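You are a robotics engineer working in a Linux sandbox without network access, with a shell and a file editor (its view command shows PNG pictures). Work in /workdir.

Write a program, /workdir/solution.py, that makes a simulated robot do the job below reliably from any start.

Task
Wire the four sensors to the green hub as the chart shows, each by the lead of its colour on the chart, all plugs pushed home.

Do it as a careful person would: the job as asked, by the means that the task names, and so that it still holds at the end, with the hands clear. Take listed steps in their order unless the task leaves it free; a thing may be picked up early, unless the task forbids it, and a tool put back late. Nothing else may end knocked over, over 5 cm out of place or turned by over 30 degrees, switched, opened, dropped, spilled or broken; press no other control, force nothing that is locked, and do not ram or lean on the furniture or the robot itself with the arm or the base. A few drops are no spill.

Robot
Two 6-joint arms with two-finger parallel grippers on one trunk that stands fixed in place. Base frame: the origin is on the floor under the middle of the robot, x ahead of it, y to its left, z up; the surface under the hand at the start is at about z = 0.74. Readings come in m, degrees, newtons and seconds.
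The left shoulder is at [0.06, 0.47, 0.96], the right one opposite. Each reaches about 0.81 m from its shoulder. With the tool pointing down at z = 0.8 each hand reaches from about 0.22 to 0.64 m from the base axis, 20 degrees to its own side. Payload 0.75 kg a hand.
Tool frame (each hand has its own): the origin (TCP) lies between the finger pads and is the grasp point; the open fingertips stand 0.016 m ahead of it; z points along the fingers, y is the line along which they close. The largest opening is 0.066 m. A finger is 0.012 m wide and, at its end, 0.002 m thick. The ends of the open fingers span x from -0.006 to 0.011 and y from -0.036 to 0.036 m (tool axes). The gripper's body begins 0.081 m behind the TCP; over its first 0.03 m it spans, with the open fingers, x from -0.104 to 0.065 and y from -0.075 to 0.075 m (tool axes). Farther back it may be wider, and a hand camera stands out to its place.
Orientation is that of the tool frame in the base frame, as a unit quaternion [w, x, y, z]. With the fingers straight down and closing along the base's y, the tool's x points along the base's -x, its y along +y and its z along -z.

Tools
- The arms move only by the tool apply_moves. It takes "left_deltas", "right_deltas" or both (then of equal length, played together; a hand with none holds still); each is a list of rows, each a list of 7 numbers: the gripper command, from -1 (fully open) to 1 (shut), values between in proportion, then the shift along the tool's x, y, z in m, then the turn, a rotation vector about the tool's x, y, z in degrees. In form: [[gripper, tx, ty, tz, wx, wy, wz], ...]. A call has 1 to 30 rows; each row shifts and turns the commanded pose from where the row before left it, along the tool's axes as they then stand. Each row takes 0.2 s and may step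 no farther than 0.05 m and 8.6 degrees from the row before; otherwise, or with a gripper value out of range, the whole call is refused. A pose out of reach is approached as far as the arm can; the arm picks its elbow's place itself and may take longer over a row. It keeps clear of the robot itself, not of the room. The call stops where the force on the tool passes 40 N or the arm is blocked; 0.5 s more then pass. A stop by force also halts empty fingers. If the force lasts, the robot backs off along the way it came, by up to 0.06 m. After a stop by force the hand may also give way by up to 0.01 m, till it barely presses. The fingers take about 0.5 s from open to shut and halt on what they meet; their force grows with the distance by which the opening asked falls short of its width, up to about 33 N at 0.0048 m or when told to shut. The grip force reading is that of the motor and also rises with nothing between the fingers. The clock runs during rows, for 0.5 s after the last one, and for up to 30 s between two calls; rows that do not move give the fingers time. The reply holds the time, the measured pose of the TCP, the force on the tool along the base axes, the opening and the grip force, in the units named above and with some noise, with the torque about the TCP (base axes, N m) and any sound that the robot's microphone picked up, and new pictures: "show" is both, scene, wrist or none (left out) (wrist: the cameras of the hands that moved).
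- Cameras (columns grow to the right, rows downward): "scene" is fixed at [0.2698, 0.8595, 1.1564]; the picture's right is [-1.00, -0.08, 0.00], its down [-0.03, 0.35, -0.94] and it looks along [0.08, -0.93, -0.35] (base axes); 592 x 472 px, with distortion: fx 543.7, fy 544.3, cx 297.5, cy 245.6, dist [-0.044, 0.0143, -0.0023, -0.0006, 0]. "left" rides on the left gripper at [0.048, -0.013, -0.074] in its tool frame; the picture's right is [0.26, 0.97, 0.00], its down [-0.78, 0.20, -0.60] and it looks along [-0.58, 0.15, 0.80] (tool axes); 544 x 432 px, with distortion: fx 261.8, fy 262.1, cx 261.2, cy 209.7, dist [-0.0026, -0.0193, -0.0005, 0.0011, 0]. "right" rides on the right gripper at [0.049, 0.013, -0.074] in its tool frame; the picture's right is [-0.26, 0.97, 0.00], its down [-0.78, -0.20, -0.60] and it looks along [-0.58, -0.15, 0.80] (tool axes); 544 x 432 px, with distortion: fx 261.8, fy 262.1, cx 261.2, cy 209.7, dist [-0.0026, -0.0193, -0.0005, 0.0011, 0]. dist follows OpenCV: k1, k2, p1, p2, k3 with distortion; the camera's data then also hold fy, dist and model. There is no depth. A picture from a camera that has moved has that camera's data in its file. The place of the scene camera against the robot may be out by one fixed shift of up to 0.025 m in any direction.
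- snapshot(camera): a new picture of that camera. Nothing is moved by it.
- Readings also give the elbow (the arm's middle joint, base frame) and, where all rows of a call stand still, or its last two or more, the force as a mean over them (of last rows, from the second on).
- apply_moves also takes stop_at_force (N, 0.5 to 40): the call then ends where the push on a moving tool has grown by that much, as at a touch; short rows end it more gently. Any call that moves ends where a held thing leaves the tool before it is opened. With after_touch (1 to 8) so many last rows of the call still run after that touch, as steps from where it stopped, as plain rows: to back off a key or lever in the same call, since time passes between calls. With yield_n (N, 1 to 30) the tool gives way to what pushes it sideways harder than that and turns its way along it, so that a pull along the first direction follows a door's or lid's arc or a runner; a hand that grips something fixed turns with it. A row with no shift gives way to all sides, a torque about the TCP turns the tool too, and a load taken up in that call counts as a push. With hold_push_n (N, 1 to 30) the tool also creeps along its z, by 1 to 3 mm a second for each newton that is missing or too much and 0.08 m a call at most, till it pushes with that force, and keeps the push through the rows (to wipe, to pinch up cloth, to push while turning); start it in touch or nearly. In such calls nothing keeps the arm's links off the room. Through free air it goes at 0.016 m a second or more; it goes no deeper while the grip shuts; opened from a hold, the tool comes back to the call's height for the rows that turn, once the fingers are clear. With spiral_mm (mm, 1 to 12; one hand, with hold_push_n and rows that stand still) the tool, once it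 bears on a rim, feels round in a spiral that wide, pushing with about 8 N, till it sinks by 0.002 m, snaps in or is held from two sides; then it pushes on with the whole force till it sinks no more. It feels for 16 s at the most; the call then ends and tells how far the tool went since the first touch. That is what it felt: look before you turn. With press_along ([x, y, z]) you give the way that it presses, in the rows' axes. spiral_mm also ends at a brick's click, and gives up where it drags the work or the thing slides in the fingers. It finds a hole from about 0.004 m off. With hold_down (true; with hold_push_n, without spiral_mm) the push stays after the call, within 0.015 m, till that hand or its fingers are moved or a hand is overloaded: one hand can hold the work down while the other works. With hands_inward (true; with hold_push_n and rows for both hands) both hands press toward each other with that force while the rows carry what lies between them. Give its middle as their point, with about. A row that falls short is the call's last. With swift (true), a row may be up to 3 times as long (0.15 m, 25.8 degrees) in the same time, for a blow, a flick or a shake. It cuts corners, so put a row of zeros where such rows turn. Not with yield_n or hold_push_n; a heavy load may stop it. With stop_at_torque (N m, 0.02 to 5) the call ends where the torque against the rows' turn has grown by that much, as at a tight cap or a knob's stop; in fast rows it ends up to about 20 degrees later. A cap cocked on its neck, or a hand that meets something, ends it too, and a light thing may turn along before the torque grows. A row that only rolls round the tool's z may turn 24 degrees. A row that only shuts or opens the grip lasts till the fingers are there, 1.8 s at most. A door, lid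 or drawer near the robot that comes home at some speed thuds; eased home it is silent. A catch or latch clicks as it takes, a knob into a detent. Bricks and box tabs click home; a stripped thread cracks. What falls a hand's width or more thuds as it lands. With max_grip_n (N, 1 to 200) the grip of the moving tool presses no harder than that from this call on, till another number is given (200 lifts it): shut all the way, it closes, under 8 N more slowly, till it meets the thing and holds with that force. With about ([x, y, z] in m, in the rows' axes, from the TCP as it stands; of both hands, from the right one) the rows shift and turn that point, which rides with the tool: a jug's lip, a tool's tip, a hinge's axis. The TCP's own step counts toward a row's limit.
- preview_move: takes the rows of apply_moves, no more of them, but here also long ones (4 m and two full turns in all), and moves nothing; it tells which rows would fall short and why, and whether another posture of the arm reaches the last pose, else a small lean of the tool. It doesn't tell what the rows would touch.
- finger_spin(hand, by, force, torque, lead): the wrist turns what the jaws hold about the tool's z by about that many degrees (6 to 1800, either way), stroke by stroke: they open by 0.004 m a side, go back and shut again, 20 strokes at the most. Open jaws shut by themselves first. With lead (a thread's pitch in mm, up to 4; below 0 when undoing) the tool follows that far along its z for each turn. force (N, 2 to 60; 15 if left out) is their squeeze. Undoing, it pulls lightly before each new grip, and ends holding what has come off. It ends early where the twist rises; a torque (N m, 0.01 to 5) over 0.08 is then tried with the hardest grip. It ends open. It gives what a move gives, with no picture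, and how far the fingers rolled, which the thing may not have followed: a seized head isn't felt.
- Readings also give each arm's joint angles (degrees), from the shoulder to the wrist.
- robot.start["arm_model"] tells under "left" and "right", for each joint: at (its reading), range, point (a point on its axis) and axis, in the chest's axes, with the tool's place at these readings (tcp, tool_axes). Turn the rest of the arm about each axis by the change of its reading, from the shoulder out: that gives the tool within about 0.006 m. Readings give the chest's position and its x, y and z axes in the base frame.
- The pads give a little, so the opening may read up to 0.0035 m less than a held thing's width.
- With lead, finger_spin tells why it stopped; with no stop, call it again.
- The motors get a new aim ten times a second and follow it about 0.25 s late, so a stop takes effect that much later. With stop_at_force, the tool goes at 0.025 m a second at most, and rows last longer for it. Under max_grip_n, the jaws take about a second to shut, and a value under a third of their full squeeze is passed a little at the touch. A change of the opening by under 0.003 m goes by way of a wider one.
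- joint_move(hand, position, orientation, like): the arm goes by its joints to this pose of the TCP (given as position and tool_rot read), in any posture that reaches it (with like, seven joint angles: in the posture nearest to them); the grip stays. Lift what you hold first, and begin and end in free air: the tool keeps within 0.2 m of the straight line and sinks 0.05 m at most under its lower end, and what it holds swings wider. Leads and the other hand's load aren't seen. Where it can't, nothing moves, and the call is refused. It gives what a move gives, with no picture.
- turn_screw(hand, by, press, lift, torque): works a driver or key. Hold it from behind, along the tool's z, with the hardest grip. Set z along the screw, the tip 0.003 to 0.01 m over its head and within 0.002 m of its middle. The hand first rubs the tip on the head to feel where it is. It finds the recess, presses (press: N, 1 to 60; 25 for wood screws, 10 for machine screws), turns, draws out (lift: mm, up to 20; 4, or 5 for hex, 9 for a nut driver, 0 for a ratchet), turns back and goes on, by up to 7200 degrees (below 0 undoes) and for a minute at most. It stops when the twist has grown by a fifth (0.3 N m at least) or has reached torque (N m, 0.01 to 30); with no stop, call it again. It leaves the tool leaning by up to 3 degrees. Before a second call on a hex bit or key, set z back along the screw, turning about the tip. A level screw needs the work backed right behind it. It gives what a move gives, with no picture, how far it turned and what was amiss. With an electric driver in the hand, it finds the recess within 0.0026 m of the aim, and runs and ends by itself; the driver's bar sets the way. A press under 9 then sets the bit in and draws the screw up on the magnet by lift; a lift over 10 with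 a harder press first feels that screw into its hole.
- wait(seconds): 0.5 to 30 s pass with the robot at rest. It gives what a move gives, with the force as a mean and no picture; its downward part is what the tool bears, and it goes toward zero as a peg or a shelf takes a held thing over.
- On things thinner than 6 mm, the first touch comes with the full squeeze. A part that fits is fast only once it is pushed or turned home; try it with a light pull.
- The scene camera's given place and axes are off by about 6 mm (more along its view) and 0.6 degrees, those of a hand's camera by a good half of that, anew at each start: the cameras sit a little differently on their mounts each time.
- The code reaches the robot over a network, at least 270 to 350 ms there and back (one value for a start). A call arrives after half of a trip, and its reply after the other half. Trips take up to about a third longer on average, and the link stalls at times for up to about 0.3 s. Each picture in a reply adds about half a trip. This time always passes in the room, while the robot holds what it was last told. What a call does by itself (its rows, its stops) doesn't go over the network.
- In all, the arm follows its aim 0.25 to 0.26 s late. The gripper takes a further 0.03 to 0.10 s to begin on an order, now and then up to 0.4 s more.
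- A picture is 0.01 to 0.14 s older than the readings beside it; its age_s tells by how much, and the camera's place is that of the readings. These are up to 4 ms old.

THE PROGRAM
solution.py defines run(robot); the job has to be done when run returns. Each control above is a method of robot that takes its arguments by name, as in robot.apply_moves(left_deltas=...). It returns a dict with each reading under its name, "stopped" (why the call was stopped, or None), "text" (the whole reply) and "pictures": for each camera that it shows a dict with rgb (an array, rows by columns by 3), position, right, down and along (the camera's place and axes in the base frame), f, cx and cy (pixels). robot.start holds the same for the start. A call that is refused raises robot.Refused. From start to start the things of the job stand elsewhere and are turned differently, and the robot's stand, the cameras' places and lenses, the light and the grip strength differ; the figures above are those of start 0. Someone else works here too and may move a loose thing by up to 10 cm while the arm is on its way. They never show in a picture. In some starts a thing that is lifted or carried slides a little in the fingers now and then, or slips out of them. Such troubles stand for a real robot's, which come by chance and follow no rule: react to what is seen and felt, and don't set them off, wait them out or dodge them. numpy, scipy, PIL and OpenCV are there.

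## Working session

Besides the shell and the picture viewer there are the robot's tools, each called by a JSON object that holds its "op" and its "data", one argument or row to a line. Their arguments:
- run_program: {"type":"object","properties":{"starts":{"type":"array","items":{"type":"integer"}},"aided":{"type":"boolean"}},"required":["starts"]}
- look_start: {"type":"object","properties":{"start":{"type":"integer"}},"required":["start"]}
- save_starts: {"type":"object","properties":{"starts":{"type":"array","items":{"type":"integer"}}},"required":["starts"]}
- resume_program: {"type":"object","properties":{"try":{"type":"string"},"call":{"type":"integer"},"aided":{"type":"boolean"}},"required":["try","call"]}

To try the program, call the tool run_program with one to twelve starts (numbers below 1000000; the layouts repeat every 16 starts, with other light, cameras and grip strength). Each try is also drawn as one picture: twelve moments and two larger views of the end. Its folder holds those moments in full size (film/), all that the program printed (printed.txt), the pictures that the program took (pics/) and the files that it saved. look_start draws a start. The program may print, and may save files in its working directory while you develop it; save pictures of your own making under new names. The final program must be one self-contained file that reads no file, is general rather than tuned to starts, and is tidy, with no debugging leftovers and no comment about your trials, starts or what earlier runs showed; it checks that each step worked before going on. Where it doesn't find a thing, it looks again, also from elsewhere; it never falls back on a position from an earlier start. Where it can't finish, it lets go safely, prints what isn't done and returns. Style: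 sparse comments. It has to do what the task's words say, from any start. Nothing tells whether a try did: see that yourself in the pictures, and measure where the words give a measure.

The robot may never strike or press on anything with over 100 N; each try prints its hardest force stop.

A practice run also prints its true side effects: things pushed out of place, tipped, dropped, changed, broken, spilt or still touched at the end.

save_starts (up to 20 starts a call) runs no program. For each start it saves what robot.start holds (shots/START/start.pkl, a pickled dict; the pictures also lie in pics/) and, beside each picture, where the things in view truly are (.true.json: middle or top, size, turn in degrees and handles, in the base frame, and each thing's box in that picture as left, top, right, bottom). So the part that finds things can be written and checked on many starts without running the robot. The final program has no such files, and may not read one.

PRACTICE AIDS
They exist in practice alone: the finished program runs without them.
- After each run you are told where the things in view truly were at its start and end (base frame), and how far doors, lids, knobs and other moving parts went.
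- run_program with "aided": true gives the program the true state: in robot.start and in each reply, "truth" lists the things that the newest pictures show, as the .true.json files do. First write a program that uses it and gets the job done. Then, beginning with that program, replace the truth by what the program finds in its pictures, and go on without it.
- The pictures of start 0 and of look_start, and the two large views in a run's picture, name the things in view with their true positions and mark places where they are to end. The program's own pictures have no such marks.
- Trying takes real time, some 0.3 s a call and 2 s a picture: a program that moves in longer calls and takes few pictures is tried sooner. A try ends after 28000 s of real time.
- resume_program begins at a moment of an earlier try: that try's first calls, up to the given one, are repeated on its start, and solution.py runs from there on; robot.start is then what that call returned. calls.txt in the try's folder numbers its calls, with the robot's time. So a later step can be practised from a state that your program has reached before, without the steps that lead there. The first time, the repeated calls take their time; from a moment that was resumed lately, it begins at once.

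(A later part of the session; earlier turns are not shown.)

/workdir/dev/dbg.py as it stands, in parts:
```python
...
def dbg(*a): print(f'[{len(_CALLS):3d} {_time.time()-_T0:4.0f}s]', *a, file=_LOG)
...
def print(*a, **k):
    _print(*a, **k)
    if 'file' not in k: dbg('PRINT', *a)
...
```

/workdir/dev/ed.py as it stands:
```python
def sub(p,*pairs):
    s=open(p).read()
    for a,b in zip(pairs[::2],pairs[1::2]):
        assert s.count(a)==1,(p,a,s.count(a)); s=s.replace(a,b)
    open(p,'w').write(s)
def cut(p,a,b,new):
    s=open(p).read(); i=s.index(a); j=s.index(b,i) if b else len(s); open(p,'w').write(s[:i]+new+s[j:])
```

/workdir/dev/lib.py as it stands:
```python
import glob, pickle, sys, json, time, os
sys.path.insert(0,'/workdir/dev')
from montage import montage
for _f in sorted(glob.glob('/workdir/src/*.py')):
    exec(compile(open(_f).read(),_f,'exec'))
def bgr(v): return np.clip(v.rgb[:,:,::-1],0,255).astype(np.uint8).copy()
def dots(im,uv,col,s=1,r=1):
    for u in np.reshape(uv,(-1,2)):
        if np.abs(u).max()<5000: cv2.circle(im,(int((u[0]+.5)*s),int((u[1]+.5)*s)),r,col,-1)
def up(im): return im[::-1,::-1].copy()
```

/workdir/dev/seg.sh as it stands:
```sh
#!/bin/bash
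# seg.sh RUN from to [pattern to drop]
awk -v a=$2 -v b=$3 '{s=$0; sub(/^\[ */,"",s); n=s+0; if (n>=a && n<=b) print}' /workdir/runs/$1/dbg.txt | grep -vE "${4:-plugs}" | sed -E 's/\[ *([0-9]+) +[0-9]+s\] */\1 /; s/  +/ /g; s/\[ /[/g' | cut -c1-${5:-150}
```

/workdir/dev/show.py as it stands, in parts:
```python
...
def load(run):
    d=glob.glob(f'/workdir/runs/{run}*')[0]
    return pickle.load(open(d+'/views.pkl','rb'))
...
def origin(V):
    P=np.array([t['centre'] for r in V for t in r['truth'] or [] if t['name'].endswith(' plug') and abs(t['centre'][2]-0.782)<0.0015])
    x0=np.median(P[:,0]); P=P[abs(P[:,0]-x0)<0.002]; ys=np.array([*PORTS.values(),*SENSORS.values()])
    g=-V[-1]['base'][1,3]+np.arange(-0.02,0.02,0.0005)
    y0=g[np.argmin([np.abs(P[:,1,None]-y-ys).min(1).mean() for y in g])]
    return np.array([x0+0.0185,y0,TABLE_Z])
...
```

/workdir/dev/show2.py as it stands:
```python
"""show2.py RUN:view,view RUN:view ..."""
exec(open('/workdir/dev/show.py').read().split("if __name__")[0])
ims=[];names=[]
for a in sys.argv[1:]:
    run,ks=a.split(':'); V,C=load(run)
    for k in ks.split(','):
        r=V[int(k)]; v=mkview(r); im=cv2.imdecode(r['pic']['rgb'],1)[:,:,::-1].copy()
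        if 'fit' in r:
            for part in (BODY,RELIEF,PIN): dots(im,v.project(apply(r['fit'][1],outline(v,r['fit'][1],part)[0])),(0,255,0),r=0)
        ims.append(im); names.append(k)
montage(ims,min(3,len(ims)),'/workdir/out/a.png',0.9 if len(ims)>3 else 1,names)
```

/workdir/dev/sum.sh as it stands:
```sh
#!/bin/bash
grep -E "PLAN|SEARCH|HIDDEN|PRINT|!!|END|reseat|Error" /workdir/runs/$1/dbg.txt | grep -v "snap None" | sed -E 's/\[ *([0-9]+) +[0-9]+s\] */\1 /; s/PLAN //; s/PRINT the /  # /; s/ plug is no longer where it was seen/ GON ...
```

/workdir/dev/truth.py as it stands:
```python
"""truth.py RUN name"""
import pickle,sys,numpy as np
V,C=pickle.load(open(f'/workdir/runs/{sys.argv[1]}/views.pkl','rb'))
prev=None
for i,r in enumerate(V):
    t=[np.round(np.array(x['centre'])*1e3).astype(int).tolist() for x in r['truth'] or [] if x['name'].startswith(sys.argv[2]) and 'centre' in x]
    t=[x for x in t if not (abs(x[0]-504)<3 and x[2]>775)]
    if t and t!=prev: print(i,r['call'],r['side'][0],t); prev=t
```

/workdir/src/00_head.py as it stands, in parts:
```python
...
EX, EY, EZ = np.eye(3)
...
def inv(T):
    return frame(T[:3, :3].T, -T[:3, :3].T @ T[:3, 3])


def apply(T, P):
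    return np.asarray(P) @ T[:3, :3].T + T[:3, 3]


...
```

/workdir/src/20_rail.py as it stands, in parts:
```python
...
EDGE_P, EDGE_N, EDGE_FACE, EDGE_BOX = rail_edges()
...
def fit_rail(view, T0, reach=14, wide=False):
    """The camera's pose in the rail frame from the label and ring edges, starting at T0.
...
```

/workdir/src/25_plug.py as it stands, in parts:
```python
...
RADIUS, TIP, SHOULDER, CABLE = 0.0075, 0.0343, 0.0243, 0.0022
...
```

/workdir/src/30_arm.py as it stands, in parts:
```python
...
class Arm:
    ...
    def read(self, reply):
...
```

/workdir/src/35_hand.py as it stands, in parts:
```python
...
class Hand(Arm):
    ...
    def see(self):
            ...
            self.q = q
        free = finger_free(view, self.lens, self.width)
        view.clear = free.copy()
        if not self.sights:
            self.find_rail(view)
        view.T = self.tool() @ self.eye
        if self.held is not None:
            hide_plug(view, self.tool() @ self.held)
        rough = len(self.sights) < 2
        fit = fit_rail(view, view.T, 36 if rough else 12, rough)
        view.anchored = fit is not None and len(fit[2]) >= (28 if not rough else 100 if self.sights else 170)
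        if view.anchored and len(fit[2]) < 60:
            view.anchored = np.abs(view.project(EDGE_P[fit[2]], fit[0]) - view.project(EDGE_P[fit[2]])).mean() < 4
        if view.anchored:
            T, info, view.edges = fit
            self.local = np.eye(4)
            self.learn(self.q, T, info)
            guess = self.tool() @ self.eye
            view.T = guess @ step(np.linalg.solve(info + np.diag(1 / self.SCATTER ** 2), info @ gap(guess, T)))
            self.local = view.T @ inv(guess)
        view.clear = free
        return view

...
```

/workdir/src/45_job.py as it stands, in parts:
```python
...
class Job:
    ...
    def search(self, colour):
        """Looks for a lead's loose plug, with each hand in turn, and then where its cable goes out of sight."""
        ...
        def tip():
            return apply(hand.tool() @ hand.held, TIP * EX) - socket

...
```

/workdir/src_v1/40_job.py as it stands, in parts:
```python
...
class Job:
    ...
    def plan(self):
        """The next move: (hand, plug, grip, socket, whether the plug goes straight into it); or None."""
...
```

```bash
cd /workdir && cat > /tmp/e.py <<'E'
exec(open('/workdir/dev/ed.py').read())
cut('src/35_hand.py', "        rough = len(self.sights) < 2\n", "        if view.anchored:\n            T, info", """        rough = len(self.sights) < 2
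        fit = fit_rail(view, view.T, 36 if rough else 16, rough)
        needed = 170 if not self.sights else 100 if rough else 28 if self.held is None else 20
        view.anchored = fit is not None and len(fit[2]) >= needed
        if view.anchored and not rough:
            # The fewer edges a fit rests on, the less it may differ from what was expected.
            middle = EDGE_P[fit[2]].mean(0)
            view.anchored = np.linalg.norm(apply(view.T @ inv(fit[0]), middle) - middle) < 0.0003 * len(fit[2])
""")
E
python3 /tmp/e.py && dev/build.sh dev/dbg.py && dev/sum.sh 021_start52 100 | grep -E "tug|HIDDEN|dropped|!!|#|END"; echo; dev/sum.sh 021_start48 100 | grep -E "tug|HIDDEN|dropped|!!|#|END"; python3 dev/truth.py 021_start53 "pink plug" | awk '$2>=60 && $2<=80' | cut -c1-100
```

```text
104 !! thud None
105 PRINT (dropped pink)
115 HIDDEN pink [-264.4  271.1    7.5] h-150 el0
116 tug l pink -264,271 h-150 f0H y21 
130   # yellow GONE
157 !! None stopped in row 2 (left hand): the force on the tool passed its limit at 40 N (the readin
206 !! thud None
207 PRINT (dropped yellow)
217 HIDDEN yellow [-266.    63.1    7.5] h-176 el0
218 tug r yellow -266,63 h-176 f0H y-155 
264   # teal GONE
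265 tug r teal -60,-64 h76 f0 y155 
287 HIDDEN black [-216.9  -97.4    7.5] h90 el0
300   # teal plug does not sit well in the fingers
317   # left hand was stopped: out of reach
393   # black GONE
403 HIDDEN black [-264.8 -105.5    7.5] h-158 el0
407 tug r black -265,-105 h-158 f0H y-21 
435 PRINT (dropped black)
445 HIDDEN black [-266.7 -125.9    7.5] h-132 el0
449 tug r black -267,-126 h-132 f0H y-21 
453   # black cable is not where it was seen
454 tug r black -267,-126 h-132 f1H y-21 
467   # black GONE
470   # black GONE
494   # black plug cannot reach its socket as it is held
503   # black GONE
560 !! None stopped in row 1 (right hand): the force on the tool passed its limit at 40 N (the readi
581 !! None stopped in row 1 (left hand): the force on the tool passed its limit at 40 N (the readin
588 END

93   # left hand was stopped: out of reach
119   # teal GONE
148 tug r teal -69,-54 h65 f0 y155 
171   # right hand was stopped: out of reach
176 tug l yellow -22,132 h-38 f0 y63 
249   # yellow GONE
260   # left hand was stopped: out of reach
306   # left hand was stopped: out of reach
311 tug l pink -154,2 h-62 f0 y21 
350 tug r black -151,-67 h-4 f0 y-21 
405 END
34 69 l [[246, 174, 518]]
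35 73 l [[248, 173, 533]]
36 77 l [[329, 186, 752]]
37 78 l [[329, 188, 752]]
```

{"op": "run_program", "data": {
  "starts": [53,51,54,55,56,57],
  "aided": true
}}

```text
start 53: the program ran to its end; ended at 1449 s after 514 calls; force stops 4, the hardest at 40 N; side effects: none; picture: runs/022_start53/film.png
truly, at the start (base frame, m): pink lead middle [0.257, 0.22, 0.738]; pink plug middle [0.293, 0.088, 0.747], turned -153.0 degrees; pink plug middle [0.336, 0.11, 0.747], turned -153.0 degrees; teal lead middle [0.472, -0.337, 0.743]; teal plug middle [0.416, -0.213, 0.748], turned -164.0 degrees; teal plug middle [0.462, -0.2, 0.748], turned 16.0 degrees; yellow lead middle [0.375, 0.14, 0.743]; yellow plug middle [0.411, 0.008, 0.748], turned 33.0 degrees; yellow plug middle [0.454, 0.029, 0.748], turned 26.0 degrees; black lead middle [0.275, -0.269, 0.743]; black plug middle [0.28, -0.133, 0.748], turned -12.0 degrees; black plug middle [0.327, -0.143, 0.748], turned -5.0 degrees; sliding gripper head middle [0.555, -0.618, 0.828], slid to 0.0 (shut 0.0, open 0.149); trial cell middle [0.399, -0.604, 0.756], turned -90.0 degrees; wiring chart middle [0.745, -0.107, 0.873], turned -89.0 degrees; trial cell middle [0.399, -0.646, 0.756], turned -90.0 degrees
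truly, at the end (base frame, m): pink lead middle [0.385, 0.079, 0.761]; pink plug middle [0.504, -0.039, 0.782], turned -95.0 degrees; pink plug middle [0.504, 0.195, 0.782], turned -90.0 degrees; teal lead middle [0.41, 0.024, 0.767]; teal plug middle [0.504, 0.095, 0.782], turned 90.0 degrees; teal plug middle [0.504, -0.122, 0.781], turned 85.0 degrees; yellow lead middle [0.383, -0.108, 0.759]; yellow plug middle [0.504, -0.215, 0.782], turned -100.0 degrees; yellow plug middle [0.504, 0.002, 0.781], turned 96.0 degrees; black lead middle [0.386, -0.199, 0.765]; black plug middle [0.504, -0.081, 0.783], turned -102.0 degrees; black plug middle [0.504, -0.315, 0.782], turned -92.0 degrees; trial cell middle [0.399, -0.604, 0.756], turned -90.0 degrees; trial cell middle [0.399, -0.646, 0.756], turned -90.0 degrees; brown mailer right inner wall middle [0.459, 0.591, 0.741], turned to -0.0 degrees (shut 90.0, open 0.0); sliding gripper head middle [0.555, -0.618, 0.828], slid to 0.0 (shut 0.0, open 0.149)
truly, parts that move: sliding gripper head slides from 0 (shut) to 149 (open) mm: 0 at the start, 0 to 0 on the way, 0 at the end; brown mailer right inner wall turns from 90 (shut) to 0 (open) degrees: -0 at the start, -0 to -0 on the way, -0 at the end; brown mailer right wall top turns from 90 (shut) to 0 (open) degrees: -0 at the start, -0 to -0 on the way, -0 at the end; brown mailer right front ear turns from 90 (shut) to 0 (open) degrees: -0 at the start, -0 to -0 on the way, -0 at the end
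the black plug is no longer where it was seen
the teal plug does not go into its socket
the teal plug is not in its socket
All eight plugs are home.

start 51: the program ran to its end; ended at 1374 s after 501 calls; force stops 0; side effects: none; picture: runs/022_start51/film.png
truly, at the start (base frame, m): pink lead middle [0.296, 0.275, 0.743]; pink plug middle [0.268, 0.141, 0.748], turned 178.0 degrees; pink plug middle [0.316, 0.14, 0.748], turned 1.0 degrees; teal lead middle [0.361, -0.243, 0.743]; teal plug middle [0.34, -0.108, 0.748], turned 178.0 degrees; teal plug middle [0.388, -0.109, 0.748], turned 0.0 degrees; yellow lead middle [0.382, 0.14, 0.746]; yellow plug middle [0.325, 0.028, 0.748], turned -25.0 degrees; yellow plug middle [0.366, 0.003, 0.748], turned -29.0 degrees; black lead middle [0.28, -0.153, 0.743]; black plug middle [0.215, -0.033, 0.748], turned -162.0 degrees; black plug middle [0.261, -0.018, 0.748], turned -163.0 degrees; wiring chart middle [0.693, -0.044, 0.873], turned -81.0 degrees
truly, at the end (base frame, m): pink lead middle [0.285, 0.078, 0.761]; pink plug middle [0.404, -0.038, 0.781], turned 94.0 degrees; pink plug middle [0.404, 0.195, 0.782], turned 96.0 degrees; teal lead middle [0.324, -0.056, 0.77]; teal plug middle [0.404, 0.095, 0.782], turned 88.0 degrees; teal plug middle [0.404, -0.123, 0.781], turned 81.0 degrees; yellow lead middle [0.286, -0.121, 0.756]; yellow plug middle [0.404, -0.214, 0.781], turned 99.0 degrees; yellow plug middle [0.404, 0.003, 0.782], turned 92.0 degrees; black lead middle [0.286, -0.202, 0.763]; black plug middle [0.404, -0.081, 0.782], turned -91.0 degrees; black plug middle [0.405, -0.315, 0.782], turned -89.0 degrees; address label middle [0.472, 0.49, 0.815],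 turned -90.0 degrees; trial cell middle [0.299, -0.604, 0.756], turned -90.0 degrees; sliding gripper head middle [0.455, -0.618, 0.828], slid to 0.0 (shut 0.0, open 0.149); label feeder middle [0.52, 0.49, 0.777], turned -90.0 degrees
truly, parts that move: sliding gripper head slides from 0 (shut) to 149 (open) mm: 0 at the start, 0 to 0 on the way, 0 at the end; brown mailer right inner wall turns from 90 (shut) to 0 (open) degrees: -0 at the start, -0 to -0 on the way, -0 at the end; brown mailer right outer wall turns from 90 (shut) to 0 (open) degrees: -0 at the start, -0 to -0 on the way, -0 at the end; brown mailer right wall top turns from 90 (shut) to 0 (open) degrees: -0 at the start, -0 to -0 on the way, -0 at the end
a cable lies across the black plug
a cable lies across the black plug
the fingers did not close on the black plug alone
the black cable cannot be gripped
the fingers did not close on the black plug alone
a cable lies across the black plug
the black cable cannot be gripped
a cable lies across the black plug
the fingers do not hold the black cable alone
the black plug is no longer where it was seen
the black plug is no longer where it was seen
a cable lies across the black plug
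the fingers did not close on the black plug alone
All eight plugs are home.

start 54: the program ran to its end; ended at 1022 s after 390 calls; force stops 0; side effects: none; picture: runs/022_start54/film.png
truly, at the start (base frame, m): pink lead middle [0.322, 0.168, 0.743]; pink plug middle [0.291, 0.035, 0.748], turned 177.0 degrees; pink plug middle [0.339, 0.033, 0.748], turned -1.0 degrees; teal lead middle [0.481, -0.26, 0.746]; teal plug middle [0.431, -0.137, 0.748], turned -163.0 degrees; teal plug middle [0.476, -0.122, 0.748], turned 18.0 degrees; yellow lead middle [0.466, 0.158, 0.743]; yellow plug middle [0.398, 0.043, 0.748], turned -24.0 degrees; yellow plug middle [0.441, 0.023, 0.748], turned -25.0 degrees; black lead middle [0.395, -0.291, 0.743]; black plug middle [0.306, -0.187, 0.748], turned -150.0 degrees; black plug middle [0.348, -0.163, 0.748], turned -151.0 degrees
truly, at the end (base frame, m): pink lead middle [0.385, 0.128, 0.761]; pink plug middle [0.504, 0.012, 0.782], turned 87.0 degrees; pink plug middle [0.504, 0.245, 0.782], turned -94.0 degrees; teal lead middle [0.381, 0.042, 0.762]; teal plug middle [0.504, 0.145, 0.782], turned 88.0 degrees; teal plug middle [0.504, -0.073, 0.782], turned 90.0 degrees; yellow lead middle [0.386, -0.056, 0.763]; yellow plug middle [0.504, -0.165, 0.782], turned -74.0 degrees; yellow plug middle [0.504, 0.052, 0.781], turned 101.0 degrees; black lead middle [0.385, -0.149, 0.76]; black plug middle [0.504, -0.032, 0.782], turned 90.0 degrees; black plug middle [0.504, -0.265, 0.782], turned -88.0 degrees; trial cell middle [0.399, -0.554, 0.756], turned -90.0 degrees; trial cell middle [0.399, -0.596, 0.756], turned -90.0 degrees; sliding gripper head middle [0.555, -0.568, 0.828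], slid to 0.0 (shut 0.0, open 0.149); address label middle [0.572, 0.54, 0.815], turned -90.0 degrees
truly, parts that move: sliding gripper head slides from 0 (shut) to 149 (open) mm: 0 at the start, 0 to 0 on the way, 0 at the end; brown mailer right inner wall turns from 90 (shut) to 0 (open) degrees: -0 at the start, -0 to -0 on the way, -0 at the end; brown mailer right wall top turns from 90 (shut) to 0 (open) degrees: -0 at the start, -0 to -0 on the way, -0 at the end
the yellow plug does not go into its socket
the black plug is no longer where it was seen
the teal plug is no longer where it was seen
a cable lies across the pink plug
All eight plugs are home.

start 55: the program ran to its end; ended at 822 s after 320 calls; force stops 2, the hardest at 40 N; side effects: none; picture: runs/022_start55/film.png
truly, at the start (base frame, m): pink lead middle [0.32, 0.261, 0.743]; pink plug middle [0.293, 0.128, 0.748], turned 178.0 degrees; pink plug middle [0.341, 0.127, 0.748], turned 1.0 degrees; teal lead middle [0.404, -0.106, 0.743]; teal plug middle [0.397, 0.029, 0.748], turned 172.0 degrees; teal plug middle [0.444, 0.025, 0.748], turned 166.0 degrees; yellow lead middle [0.468, 0.239, 0.743]; yellow plug middle [0.408, 0.117, 0.748], turned -17.0 degrees; yellow plug middle [0.453, 0.102, 0.748], turned -18.0 degrees; black lead middle [0.362, -0.218, 0.744]; black plug middle [0.313, -0.09, 0.748], turned 13.0 degrees; black plug middle [0.365, -0.082, 0.748], turned -18.0 degrees; address label middle [0.572, 0.64, 0.815], turned -90.0 degrees; label feeder middle [0.62, 0.64, 0.777], turned -90.0 degrees
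truly, at the end (base frame, m): pink lead middle [0.385, 0.228, 0.762]; pink plug middle [0.504, 0.111, 0.782], turned -85.0 degrees; pink plug middle [0.504, 0.345, 0.782], turned -92.0 degrees; teal lead middle [0.384, 0.124, 0.762]; teal plug middle [0.504, 0.245, 0.782], turned 93.0 degrees; teal plug middle [0.504, 0.027, 0.782], turned -101.0 degrees; yellow lead middle [0.394, 0.064, 0.764]; yellow plug middle [0.504, -0.065, 0.782], turned -90.0 degrees; yellow plug middle [0.504, 0.153, 0.782], turned 88.0 degrees; black lead middle [0.385, -0.048, 0.762]; black plug middle [0.504, 0.069, 0.783], turned -95.0 degrees; black plug middle [0.504, -0.165, 0.782], turned -90.0 degrees; trial cell middle [0.399, -0.454, 0.756], turned -90.0 degrees; trial cell middle [0.399, -0.496, 0.756], turned -90.0 degrees; round lot divider middle [0.399, -0.538, 0.756], turned -90.0 degrees; sliding gripper head middle [0.555, -0.468, 0.828], slid to 0.0 (shut 0.0, open 0.149)
truly, parts that move: sliding gripper head slides from 0 (shut) to 149 (open) mm: 0 at the start, 0 to 0 on the way, 0 at the end; brown mailer right inner wall turns from 90 (shut) to 0 (open) degrees: -0 at the start, -0 to -0 on the way, -0 at the end
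the left hand was stopped: stopped in row 7 (left hand): the held thing left the tool; the commanded pose is now the measured one
the teal plug is no longer where it was seen
All eight plugs are home.

start 56: the program ran to its end; ended at 1018 s after 357 calls; force stops 0; side effects: none; picture: runs/022_start56/film.png
truly, at the start (base frame, m): pink lead middle [0.331, 0.275, 0.743]; pink plug middle [0.291, 0.145, 0.748], turned 173.0 degrees; pink plug middle [0.339, 0.139, 0.748], turned -5.0 degrees; teal lead middle [0.458, -0.249, 0.743]; teal plug middle [0.435, -0.114, 0.748], turned 179.0 degrees; teal plug middle [0.483, -0.115, 0.748], turned 1.0 degrees; yellow lead middle [0.451, 0.168, 0.743]; yellow plug middle [0.363, 0.065, 0.748], turned -31.0 degrees; yellow plug middle [0.403, 0.039, 0.748], turned -32.0 degrees; black lead middle [0.331, -0.229, 0.743]; black plug middle [0.281, -0.102, 0.748], turned -169.0 degrees; black plug middle [0.328, -0.092, 0.748], turned -170.0 degrees; trial cell middle [0.399, -0.504, 0.756], turned -90.0 degrees; sliding gripper head middle [0.555, -0.518, 0.828], slid to 0.0 (shut 0.0, open 0.149); wiring chart middle [0.759, 0.085, 0.873], turned -96.0 degrees
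truly, at the end (base frame, m): pink lead middle [0.386, 0.179, 0.76]; pink plug middle [0.504, 0.061, 0.782], turned -104.0 degrees; pink plug middle [0.504, 0.295, 0.782], turned 94.0 degrees; teal lead middle [0.386, 0.073, 0.767]; teal plug middle [0.503, 0.194, 0.782], turned -84.0 degrees; teal plug middle [0.504, -0.023, 0.782], turned -89.0 degrees; yellow lead middle [0.398, -0.005, 0.765]; yellow plug middle [0.504, -0.114, 0.781], turned -141.0 degrees; yellow plug middle [0.504, 0.103, 0.782], turned -117.0 degrees; black lead middle [0.386, -0.091, 0.766]; black plug middle [0.504, 0.019, 0.782], turned 90.0 degrees; black plug middle [0.505, -0.215, 0.782], turned 81.0 degrees; trial cell middle [0.399, -0.504, 0.756], turned -90.0 degrees; trial cell middle [0.399, -0.546, 0.756], turned -90.0 degrees; round lot divider middle [0.399, -0.588, 0.756], turned -90.0 degrees; sliding gripper head middle [0.555, -0.518, 0.828], slid to 0.0 (shut 0.0, open 0.149)
truly, parts that move: sliding gripper head slides from 0 (shut) to 149 (open) mm: 0 at the start, 0 to 0 on the way, 0 at the end; brown mailer right inner wall turns from 90 (shut) to 0 (open) degrees: -0 at the start, -0 to -0 on the way, -0 at the end
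the left hand was stopped: stopped in row 7 (left hand): the held thing left the tool; the commanded pose is now the measured one
the yellow plug is no longer where it was seen
the yellow plug does not sit well in the fingers
the teal plug cannot be gripped where it lies now
the fingers did not close on the teal cable alone
All eight plugs are home.

start 57: the program ran to its end; ended at 926 s after 320 calls; force stops 1, the hardest at 40 N; side effects: none; picture: runs/022_start57/film.png
truly, at the start (base frame, m): pink lead middle [0.279, 0.183, 0.743]; pink plug middle [0.301, 0.049, 0.748], turned -161.0 degrees; pink plug middle [0.346, 0.065, 0.748], turned -173.0 degrees; teal lead middle [0.458, -0.12, 0.743]; teal plug middle [0.437, 0.014, 0.748], turned 179.0 degrees; teal plug middle [0.484, 0.014, 0.748], turned 1.0 degrees; yellow lead middle [0.468, 0.293, 0.743]; yellow plug middle [0.403, 0.175, 0.748], turned -22.0 degrees; yellow plug middle [0.447, 0.156, 0.748], turned -23.0 degrees; black lead middle [0.39, -0.14, 0.743]; black plug middle [0.353, -0.009, 0.748], turned -175.0 degrees; black plug middle [0.401, -0.004, 0.748], turned -176.0 degrees; wiring chart middle [0.748, 0.044, 0.873], turned -97.0 degrees
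truly, at the end (base frame, m): pink lead middle [0.385, 0.178, 0.764]; pink plug middle [0.504, 0.061, 0.782], turned -85.0 degrees; teal lead middle [0.382, 0.091, 0.763]; teal plug middle [0.503, -0.022, 0.782], turned 87.0 degrees; yellow lead middle [0.397, 0.019, 0.764]; yellow plug middle [0.504, -0.114, 0.782], turned -86.0 degrees; black lead middle [0.386, -0.096, 0.76]; black plug middle [0.504, 0.02, 0.782], turned -106.0 degrees; black plug middle [0.504, -0.215, 0.782], turned 115.0 degrees; trial cell middle [0.399, -0.504, 0.756], turned -90.0 degrees; trial cell middle [0.399, -0.546, 0.756], turned -90.0 degrees; round lot divider middle [0.399, -0.588, 0.756], turned -90.0 degrees; sliding gripper head middle [0.555, -0.518, 0.828], slid to 0.0 (shut 0.0, open 0.149); trial cell middle [0.399, -0.63, 0.756], turned -90.0 degrees; grooved cell tray middle [0.399, -0.63, 0.744], turned -90.0 degrees; trial cell middle [0.399, -0.672, 0.756], turned -90.0 degrees
truly, parts that move: sliding gripper head slides from 0 (shut) to 149 (open) mm: 0 at the start, 0 to 0 on the way, 0 at the end; brown mailer right inner wall turns from 90 (shut) to 0 (open) degrees: -0 at the start, -0 to -0 on the way, -0 at the end
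the teal plug cannot be gripped where it lies now
the pink plug is no longer where it was seen
All eight plugs are home.
```

```bash
cd /workdir && for r in 53 54 55 57; do echo == $r; dev/sum.sh 022_start$r 80 | grep -B1 -E "!!|does not go|not in its|reseat" | grep -v '^--'; done; cat > /tmp/pushes.py <<'E'
import glob,re,os,sys
from collections import Counter
tot=Counter()
for d in sorted(glob.glob('/workdir/runs/0*_start*')):
    run=os.path.basename(d)
    if int(run[:3])<int(sys.argv[1]) or not os.path.exists(d+'/dbg.txt'): continue
    L=open(d+'/dbg.txt').read().split('\n'); views=[]; plan=''
    for i,l in enumerate(L):
        if 'PLAN' in l or 'reseat' in l: plan=l.split(']',1)[1].strip()
        m=re.search(r'view \d+ \w+ edges (\w+)',l)
        if m: views.append(m[1])
        if l.endswith(' push') and 'connect' in plan:
            vs=views[-2:]; ok=False; last=''
            for l2 in L[i+1:]:
                m=re.search(r'view \d+ \w+ edges (\w+)',l2)
                if m: vs.append(m[1])
                if 'snap' in l2: ok=True; break
                if 'press' in l2: last=l2.split(']',1)[1].strip()
                if ' go ' in l2 or 'PRINT' in l2: break
            n=sum(v!='False' for v in vs); tot[ok,n]+=1
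            if not ok or n<2: print(run,l[1:4],ok,plan[5:52],' '.join(vs),last[:34])
print(sorted(tot.items()))
E
python3 /tmp/pushes.py 22
```

```text
== 53
280 connect l teal -178,-17 h-44 f0 y155 p18 r0 a8 o28
291 !! pop None
307 !! None stopped in row 1 (left hand): the force on the tool passed its limit
324 !! None stopped in row 1 (left hand): the force on the tool passed its limit
341 !! None stopped in row 1 (left hand): the force on the tool passed its limit
342   # teal plug does not go into its socket
357   # teal plug is not in its socket
459 connect r black -126,-20 h66 f0 y-21 p18 r0 a0 o28
495 reseat
508 !! None stopped in row 1 (left hand): the force on the tool passed its limit
== 54
152 connect r yellow -66,18 h-30 f0 y-155 p10 r-18 a0 o28
205   # yellow plug does not go into its socket
== 55
51 connect r black -156,-182 h99 f0 y-255 p18 r0 a-4 o28
80 !! None stopped in row 1 (right hand): the force on the tool passed its limit
166 connect l pink -247,29 h-82 f0 y21 p18 r0 a4 o28
174 !! None stopped in row 7 (left hand): the held thing left the tool; the comm
251 connect l black -163,36 h77 f0 y-21 p26 r0 a0 o28
277 !! snap stopped in row 1 (left hand): the force on the tool passed its limit
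== 57
277 connect l black -132,-11 h68 f0 y-21 p26 r10 a4 o28
303 !! snap stopped in row 1 (left hand): the force on the tool passed its limit
022_start53 293 False connect l teal -178,-17 h-44 f0 y155 p18 r0 a8  51 54 44 50 press 11.0 tip [ 8.9 -0.6  0.5] F 
022_start53 310 False connect l teal -178,-17 h-44 f0 y155 p18 r0 a8  51 45 39 43 press 16.3 tip [ 9.7 -0.3  0.6] F 
022_start53 327 False connect l teal -178,-17 h-44 f0 y155 p18 r0 a8  40 39 37 39 press 12.5 tip [ 8.8 -0.1  0.5] F 
022_start54 165 False connect r yellow -66,18 h-30 f0 y-155 p10 r-18  41 63 58 46 press 7.8 tip [ 1.4  0.5 -0.8] F [
022_start54 179 False connect r yellow -66,18 h-30 f0 y-155 p10 r-18  51 61 53 40 press 6.7 tip [ 1.8  0.5 -0.4] F [
022_start54 193 False connect r yellow -66,18 h-30 f0 y-155 p10 r-18  48 61 52 37 press 7.5 tip [ 1.8  0.1 -1.4] F [
022_start54 221 False connect r yellow -157,-51 h-41 f0 y-155 p18 r0  42 42 38 34 press 8.0 tip [ 2.3  0.1 -0.9] F [
022_start55  64 False connect r black -156,-182 h99 f0 y-255 p18 r0 a 32 54 44 33 press 22.5 tip [10.3 -0.3 -1.4] F 
[((False, 4), 8), ((True, 3), 2), ((True, 4), 47)]
```

```bash
cd /workdir && dev/seg.sh 022_start53 280 311 "plugs|view" 125; dev/seg.sh 022_start53 280 345 "plugs" 60 | grep view | awk '{printf "%s:%s ", $1,$3}'; echo; python3 dev/truth.py 022_start53 "teal plug" | awk '$2>=280 && $2<=345' | cut -c1-100; echo; dev/seg.sh 022_start54 152 180 "plugs" 125;  python3 dev/truth.py 022_start54 "yellow plug" | awk '$2>=150 && $2<=250' | cut -c1-100
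```

```text
280 go [-140. -0.6 110. ] [-25. 5. -0.] err [-1.1 0.9 -1.4] [-0.1 0.3 -0.2] F [-12.3 -16.1 0.3] w 65.9
280 PLAN connect l teal -178,-17 h-44 f0 y155 p18 r0 a8 o28
282 go [-222.3 -310.2 242. ] [-0.2 -0. -0. ] err [-2.6 2.6 4.2] [-1.7 -0.8 -0.4] F [11.4 5.1 0.8] w 65.9
282 pick
283 go [-171.7 -22.8 83.9] [-44.1 18. 0. ] err [0.3 -0.2 -1.7] [-0.3 0.3 0.6] F [-9.8 22.3 1. ] w 39.6
284 grasp 0.002 w 1.1
285 go [-175.6 -17.9 39.9] [-46.3 18. 0. ] err [1.4 -2.5 3.4] [-0.1 -0.7 0.4] F [-9.3 17.4 3.4] w 1.1
286 grasp 0.028 w 28.3
287 go [-173. -20.8 29.9] [-46.2 18. 0. ] err [0. -2.4 3. ] [0.2 -0.4 -0.5] F [-10.4 19.7 2.6] w 28.3
288 go [-170.5 -23.4 18.9] [-46.2 18. 0. ] err [2.8 -2.8 2.6] [-0. -0.8 0.5] F [-10.7 20.9 4. ] w 28.3
289 grasp 0 w 14.1
290 go [-170.5 -23.4 68.9] [-46.2 18. 0. ] err [2.2 -2.3 1.3] [0.2 -0.5 0.3] F [4.6 -6.1 -7.1] w 14.1
290 held [17.1 0.1 7.7] pitch 20.1 tip [-154. -40.2 13.7] h-46.7 el-1.7
291 !! pop None
291 go [-64.9 154.9 55.8] [-0.1 20.1 -0. ] err [-2.5 -2.1 1.2] [0.6 0.1 -0. ] F [1.4 -2.6 4.4] w 14.0
291 held [17.3 0.2 7.5] pitch 21.4 tip [-46.9 152.6 1.5] h-0.3 el-1.2
292 go [-53.9 154.8 55.9] [0. 21.4 -0. ] err [0.3 0.7 0.7] [-0.1 0. -0.3] F [-10.6 10.7 3.3] w 14.0
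293 go [-44.9 154.8 55.9] [0. 21.4 -0. ] err [-1.1 -1. 0.4] [0.1 0.3 0.2] F [-12. 12.3 2.4] w 14.0
293 held [17.3 0.2 7.5] pitch 21.6 tip [-25.1 153.7 -0. ] h-0.3 el-0.6
293 push
294 press 0.0 tip [-21.7 -0.8 0.3] F [-8.8 8.2 3.2]
295 press 0.0 tip [-18.9 0.9 -1.4] F [-11.9 10.3 2.6]
296 press 0.0 tip [-14.4 -0.8 0.2] F [-12.7 11.6 2.7]
296 held [17.3 0.2 7.4] pitch 22.0 tip [-14.4 154.2 -0.1] h-0.5 el-0.4
297 press 0.0 tip [-11.8 -0.5 -0.3] F [-12.7 12.9 2.3]
298 press 0.0 tip [-8.9 -0. 0.4] F [-13.2 12.3 2.6]
299 press 0.0 tip [-6.4 -0.1 -0.1] F [-12.6 12.3 2.1]
300 press 0.0 tip [-3.9 0.1 -0. ] F [-13.5 12.4 1.9]
300 held [17.3 0.1 7.3] pitch 22.0 tip [-4.5 154.9 -0.1] h-0.5 el-0.4
301 press 0.0 tip [-1.7 0.6 0.2] F [-13.8 12.1 1.7]
302 press 1.0 tip [3.1 0. 0.9] F [-15. 13. 2.7]
303 press 4.5 tip [6.5 -0.1 0.8] F [-21.1 14.2 4.1]
304 press 8.0 tip [8.8 -0.1 0.5] F [-29.3 17. 7.8]
305 press 9.0 tip [8.8 -0.4 0.4] F [-31.6 18.7 6.9]
306 press 10.0 tip [9.2 -0.4 0.4] F [-33.9 18.7 6.9]
307 !! None stopped in row 1 (left hand): the force on the tool passed its limit at 40 N (the readings are from after the sto
307 press 11.0 tip [8.9 -0.6 0.5] F [-1.8 2.5 1.6]
308 go [-65. 154.9 56. ] [0.1 22. -0. ] err [-1.5 -1.7 6.8] [0.3 -1. 0.6] F [10.8 -12.1 -5.5] w 14.0
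308 held [17.5 0.3 6.8] pitch 23.4 tip [-47.2 153.1 6.8] h-1.3 el-0.4
309 go [-53.9 154.8 55.9] [0.4 23.4 0. ] err [-0.8 -0.7 2.3] [0.5 -0.4 0.2] F [-10.7 10.9 2. ] w 14.0
310 go [-44.9 154.8 55.9] [0.4 23.4 0. ] err [-1.7 -2.1 0.1] [0.3 -0.1 0.2] F [-12.3 12.2 2.8] w 14.0
310 held [17.6 0.4 6.7] pitch 23.4 tip [-24.7 152.6 -0.2] h-0.1 el0.1
310 push
311 press 0.0 tip [-22.2 -0.9 -0.1] F [-11.5 12.1 1.6]
280:114 283:115 286:116 290:117 291:118 293:119 296:120 300:121 308:122 310:123 313:124 317:125 325:126 327:127 330:128 334:129 
117 290 l [[347, -79, 798], [501, -121, 782]]
118 291 l [[446, 92, 786], [487, -100, 756]]
119 293 l [[467, 93, 784], [481, -95, 757]]
120 296 l [[478, 94, 784], [477, -94, 757]]
121 300 l [[488, 95, 783], [470, -90, 758]]
122 308 l [[447, 93, 790], [467, -93, 757]]
123 310 l [[468, 92, 783], [467, -93, 758]]
124 313 l [[477, 95, 783], [467, -89, 758]]
125 317 l [[488, 95, 782], [467, -85, 759]]
126 325 l [[449, 96, 783], [473, -89, 758]]
127 327 l [[468, 95, 782], [473, -90, 758]]
128 330 l [[478, 95, 782], [473, -88, 758]]
129 334 l [[489, 95, 782], [472, -85, 759]]

152 go [-150. 71.8 180. ] [0. 25. -0.] err [3. -0.2 0.7] [-0.5 -1. -0.6] F [-4.3 8.3 0.3] w 65.5
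152 view 56 left edges 285 corr [0.2 0.5 -0. ]
152 PLAN connect r yellow -66,18 h-30 f0 y-155 p10 r-18 a0 o28
154 go [-222.8 381.2 237.2] [0.3 -0. -0. ] err [-5.1 -2.6 2.3] [1.7 -0.7 0.8] F [10.9 -5.4 -1.2] w 65.5
154 pick
155 go [-66.7 13.6 84.7] [-30.4 10. -18. ] err [-0.8 1.1 1.6] [-0.1 0.1 0.2] F [-14.6 -17.4 0.5] w 39.6
155 view 57 right edges 207 corr [-0. 0. -0.1]
156 grasp 0.002 w 1.3
157 go [-68.4 10.7 40.2] [-29.3 10. -10. ] err [2.6 -1.7 1.8] [-0. -0.2 -0.5] F [-14.3 -17.2 3.3] w 1.3
158 grasp 0.028 w 27.9
158 view 58 right edges 128 corr [0.1 0.1 0.1]
159 go [-66. 11.4 30.2] [-29.2 10. -10. ] err [-1.2 2.3 -0.2] [-0.4 0.3 0.8] F [-15.7 -20.1 3.9] w 27.9
160 go [-63.4 12.1 19.2] [-29.2 10. -10. ] err [-0.5 -0.4 1. ] [0.3 -0.3 -0.3] F [-15.5 -18.1 4.7] w 28.0
161 grasp 0 w 13.9
162 go [-63.4 12.1 69.2] [-29.2 10. -10. ] err [-1.4 -0.9 -5.4] [0.4 -0.1 -0.2] F [3.7 4.3 -7.9] w 13.9
162 view 59 right edges 90 corr [0.2 -0.3 0.4]
162 held [3.9 0.3 12.5] pitch 7.8 tip [-35.4 -3. 9.6] h-29.5 el2.2
163 go [-76.1 -155.3 55.7] [0.1 7.8 -0. ] err [-3. -3.3 0.9] [0.2 0.5 0.3] F [-3.6 -3. 4.5] w 13.9
163 view 60 right edges 41 corr [0.2 0.1 -0.1]
163 held [3.6 0.2 12.9] pitch 6.9 tip [-47. -158.3 0.4] h-0.4 el0.3
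164 go [-65.3 -155.2 55.9] [0. 6.9 -0. ] err [1.5 4.5 1.8] [-0.4 -0.3 -0.1] F [-12.5 -9.3 2.8] w 13.9
165 go [-56.3 -155.2 55.9] [0. 6.9 -0. ] err [-0.1 1.5 1.1] [-0.3 -0.3 -0.1] F [-11.5 -8.1 2.5] w 13.9
165 view 61 right edges 63 corr [0.2 0. 0.2]
165 held [3.6 0.3 12.9] pitch 6.9 tip [-23.8 -153.3 1.5] h0.1 el0.3
165 push
166 press 0.0 tip [-22. 1.1 -0.8] F [-12.3 -8.3 2.6]
167 press 0.0 tip [-18.3 1. 0.5] F [-13.6 -8.2 2. ]
168 press 0.0 tip [-14.4 1.3 0.7] F [-13.6 -9.5 2.3]
168 view 62 right edges 58 corr [0.2 0.1 0.1]
168 held [3.5 0.2 12.9] pitch 6.3 tip [-14.4 -153.4 0.7] h0.1 el0.5
169 press 0.0 tip [-12. 0.1 -0.3] F [-13.3 -9.4 2.7]
170 press 0.0 tip [-9.5 -0.2 -0.2] F [-14.1 -9.6 2.3]
171 press 0.0 tip [-6.6 -0.1 0.3] F [-12.9 -10. 1.8]
172 press 0.0 tip [-4.5 0.7 -0.6] F [-13.5 -9.3 1.7]
172 view 63 right edges 46 corr [0.2 0.2 -0.1]
172 held [3.4 0.2 12.7] pitch 4.6 tip [-4. -154.2 0.3] h0.2 el2.2
173 press 0.0 tip [-2.4 0.6 -0.7] F [-14.1 -8.6 1. ]
174 press 1.0 tip [1. 0.2 -0.5] F [-17.1 -9.1 3.9]
175 press 4.5 tip [1.2 0.4 -0.6] F [-25.8 -12.2 3.7]
176 press 7.8 tip [1.4 0.5 -0.8] F [-30.6 -12.7 6.5]
177 go [-76. -155.2 55.6] [-0.1 4.6 0. ] err [-1.1 -0.6 -1. ] [-0. -0.1 0.4] F [14.1 9. -6.5] w 13.9
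177 view 64 right edges 51 corr [0.2 0. 0.2]
177 held [3.4 0.2 13.3] pitch 5.0 tip [-45. -156. -1.7] h-0.1 el-0.5
178 go [-65. -155.2 56.2] [-0.3 5. 0. ] err [1.7 0.3 1. ] [0.3 -0. -0.4] F [-12.8 -9.6 2.4] w 13.9
179 go [-56. -155.2 56.2] [-0.3 5. 0. ] err [-0. 1.1 0.9] [-0.3 0. -0.4] F [-13. -9.2 2.6] w 13.9
179 view 65 right edges 61 corr [0.4 0.2 -0. ]
179 held [3.4 0.2 13.3] pitch 5.0 tip [-24. -153.5 0.4] h0.5 el-0.1
179 push
180 press 0.0 tip [-22.1 1.9 -0.4] F [-13.3 -9. 2. ]
55 151 l [[462, 2, 748]]
59 162 r [[461, 1, 792]]
60 163 r [[446, -168, 784]]
61 165 r [[469, -163, 785]]
62 168 r [[479, -163, 784]]
63 172 r [[489, -164, 782]]
64 177 r [[448, -166, 782]]
65 179 r [[469, -163, 784]]
66 182 r [[477, -165, 783]]
67 186 r [[489, -166, 783]]
68 191 r [[449, -166, 783]]
69 193 r [[470, -165, 782]]
70 196 r [[478, -166, 784]]
71 200 r [[489, -166, 784]]
72 210 r [[367, -64, 751]]
75 218 r [[366, -62, 801]]
76 219 r [[446, -165, 784]]
77 221 r [[469, -164, 784]]
78 224 r [[477, -164, 783]]
79 228 r [[488, -165, 783]]
80 233 r [[448, -165, 783]]
81 235 r [[467, -164, 783]]
82 238 r [[478, -165, 783]]
83 242 r [[488, -163, 782]]
```

```bash
cd /workdir && python3 dev/show2.py 022_start53:115,117,121 022_start54:61,63,79
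```

```text
(no output)
```

View /workdir/out/a.png

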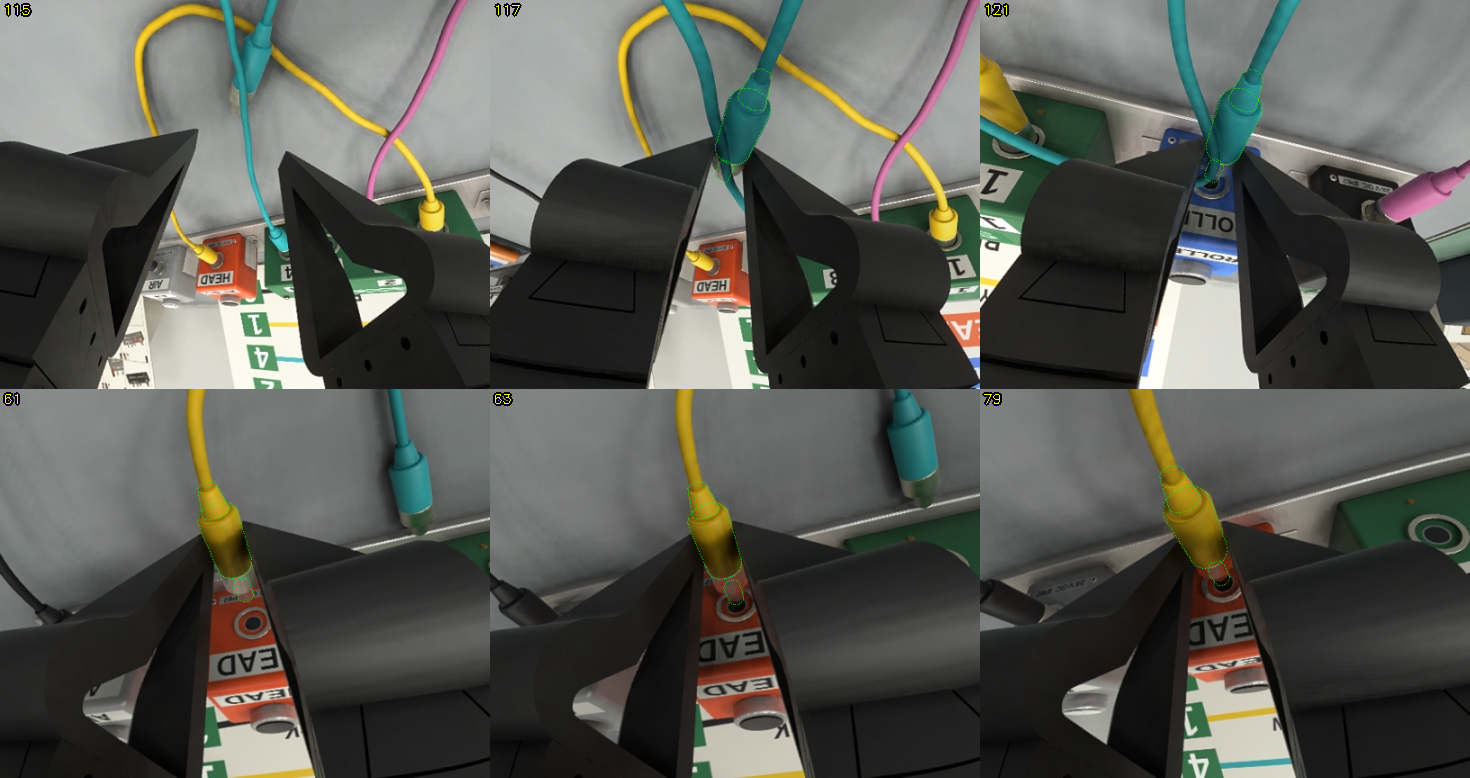

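```bash
cd /workdir && cat > /tmp/t.py <<'E'
exec(open('/workdir/dev/show.py').read().split("if __name__")[0])
import os
from collections import defaultdict
S=defaultdict(list)
for d in sorted(glob.glob('/workdir/runs/0[12]*_start*')):
    run=os.path.basename(d)
    if int(run[:3])<19: continue
    V,C=load(run); o=origin(V)
    for k,r in enumerate(V):
        if 'fit' not in r or r['edges'] is None: continue
        c,T=r['fit']; tip=apply(T,TIP*EX)
        if not -0.007<tip[0]<-0.001: continue
        P=[np.array(t['centre'])-o for t in r['truth'] if t['name']==c+' plug']
        if not P: continue
        mid=apply(T,[0.0058,0,0]); p=min(P,key=lambda p:np.linalg.norm(p-mid))
        if np.linalg.norm(p-mid)>0.01: continue
        ok=any('snap' in str(x[2].get('heard')) for x in C[r['call']:r['call']+9])
        e=(p-mid)*1e3; S[c,r['side'],ok].append(e)
        if not ok: print(run,k,c,r['side'],e.round(1),'pitch',round(np.degrees(np.arctan2(r['held'][2,0], -r['held'][0,0]))),'el',np.degrees(T[2,0]).round(1))
for k in sorted(S): a=np.array(S[k]); print(k,len(a),a.mean(0).round(2),a.std(0).round(2),a[:,2].max().round(1),a[:,2].min().round(1))
print([t for t in V[20]['truth']][:2])
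E
python3 /tmp/t.py
```

```text
019_start43 115 teal right [-1.7 -0.   0.6] pitch 14 el 2.0
020_start48 161 yellow right [-1.2 -0.2 -0.4] pitch 8 el 2.4
022_start53 121 teal left [-1.5 -0.2  0.2] pitch 22 el -0.4
022_start53 125 teal left [-1.8 -0.6 -0.6] pitch 23 el -0.0
022_start53 129 teal left [-0.6  0.1 -0.5] pitch 23 el 0.3
022_start54 63 yellow right [-1.   0.5  0.1] pitch 6 el 2.2
022_start54 67 yellow right [-1.9  0.1  0. ] pitch 5 el 1.9
022_start54 71 yellow right [-1.2  0.4  0.7] pitch 3 el 1.3
022_start54 79 yellow right [-2.4  0.2  0. ] pitch 21 el 0.0
022_start55 30 black right [-4.   1.3  3.7] pitch 7 el -2.5
('black', 'left', True) 9 [-2.02  0.01  0.84] [0.98 0.47 0.62] 1.8 0.2
('black', 'right', False) 1 [-4.02  1.33  3.72] [0. 0. 0.] 3.7 3.7
('black', 'right', True) 26 [-1.45  0.32  0.43] [0.82 0.4  0.62] 2.5 -0.6
('pink', 'left', True) 40 [-0.62 -0.14 -0.25] [0.49 0.38 0.38] 0.6 -1.1
('pink', 'right', True) 4 [-1.05  0.16  0.62] [0.58 0.29 0.51] 1.3 -0.1
('teal', 'left', False) 3 [-1.29 -0.26 -0.28] [0.49 0.28 0.34] 0.2 -0.6
('teal', 'left', True) 26 [-1.45 -0.34  0.27] [0.64 0.36 0.6 ] 1.1 -1.1
('teal', 'right', False) 1 [-1.66 -0.05  0.58] [0. 0. 0.] 0.6 0.6
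('teal', 'right', True) 17 [-1.71  0.26  0.41] [0.54 0.36 0.64] 2.0 -0.4
('yellow', 'left', True) 20 [-0.89 -0.19 -0.07] [0.41 0.32 0.31] 0.4 -0.6
('yellow', 'right', False) 5 [-1.54  0.21  0.08] [0.54 0.24 0.34] 0.7 -0.4
('yellow', 'right', True) 22 [-1.37  0.27  0.1 ] [0.43 0.34 0.61] 1.6 -1.1
[{'name': 'pink lead', 'centre': [0.324, 0.223, 0.754], 'corners': [[0.26, 0.243, 0.742], [0.287, 0.055, 0.748], [0.476, 0.295, 0.784], [0.294, 0.282, 0.748]], 'top_z': 0.784}, {'name': 'pink plug', 'centre': [0.29, 0.028, 0.748], 'size': [0.015, 0.015, 0.057], 'yaw': -172.0, 'tilt': 90, 'foot_top_z': [0.739, 0.757]}]
```

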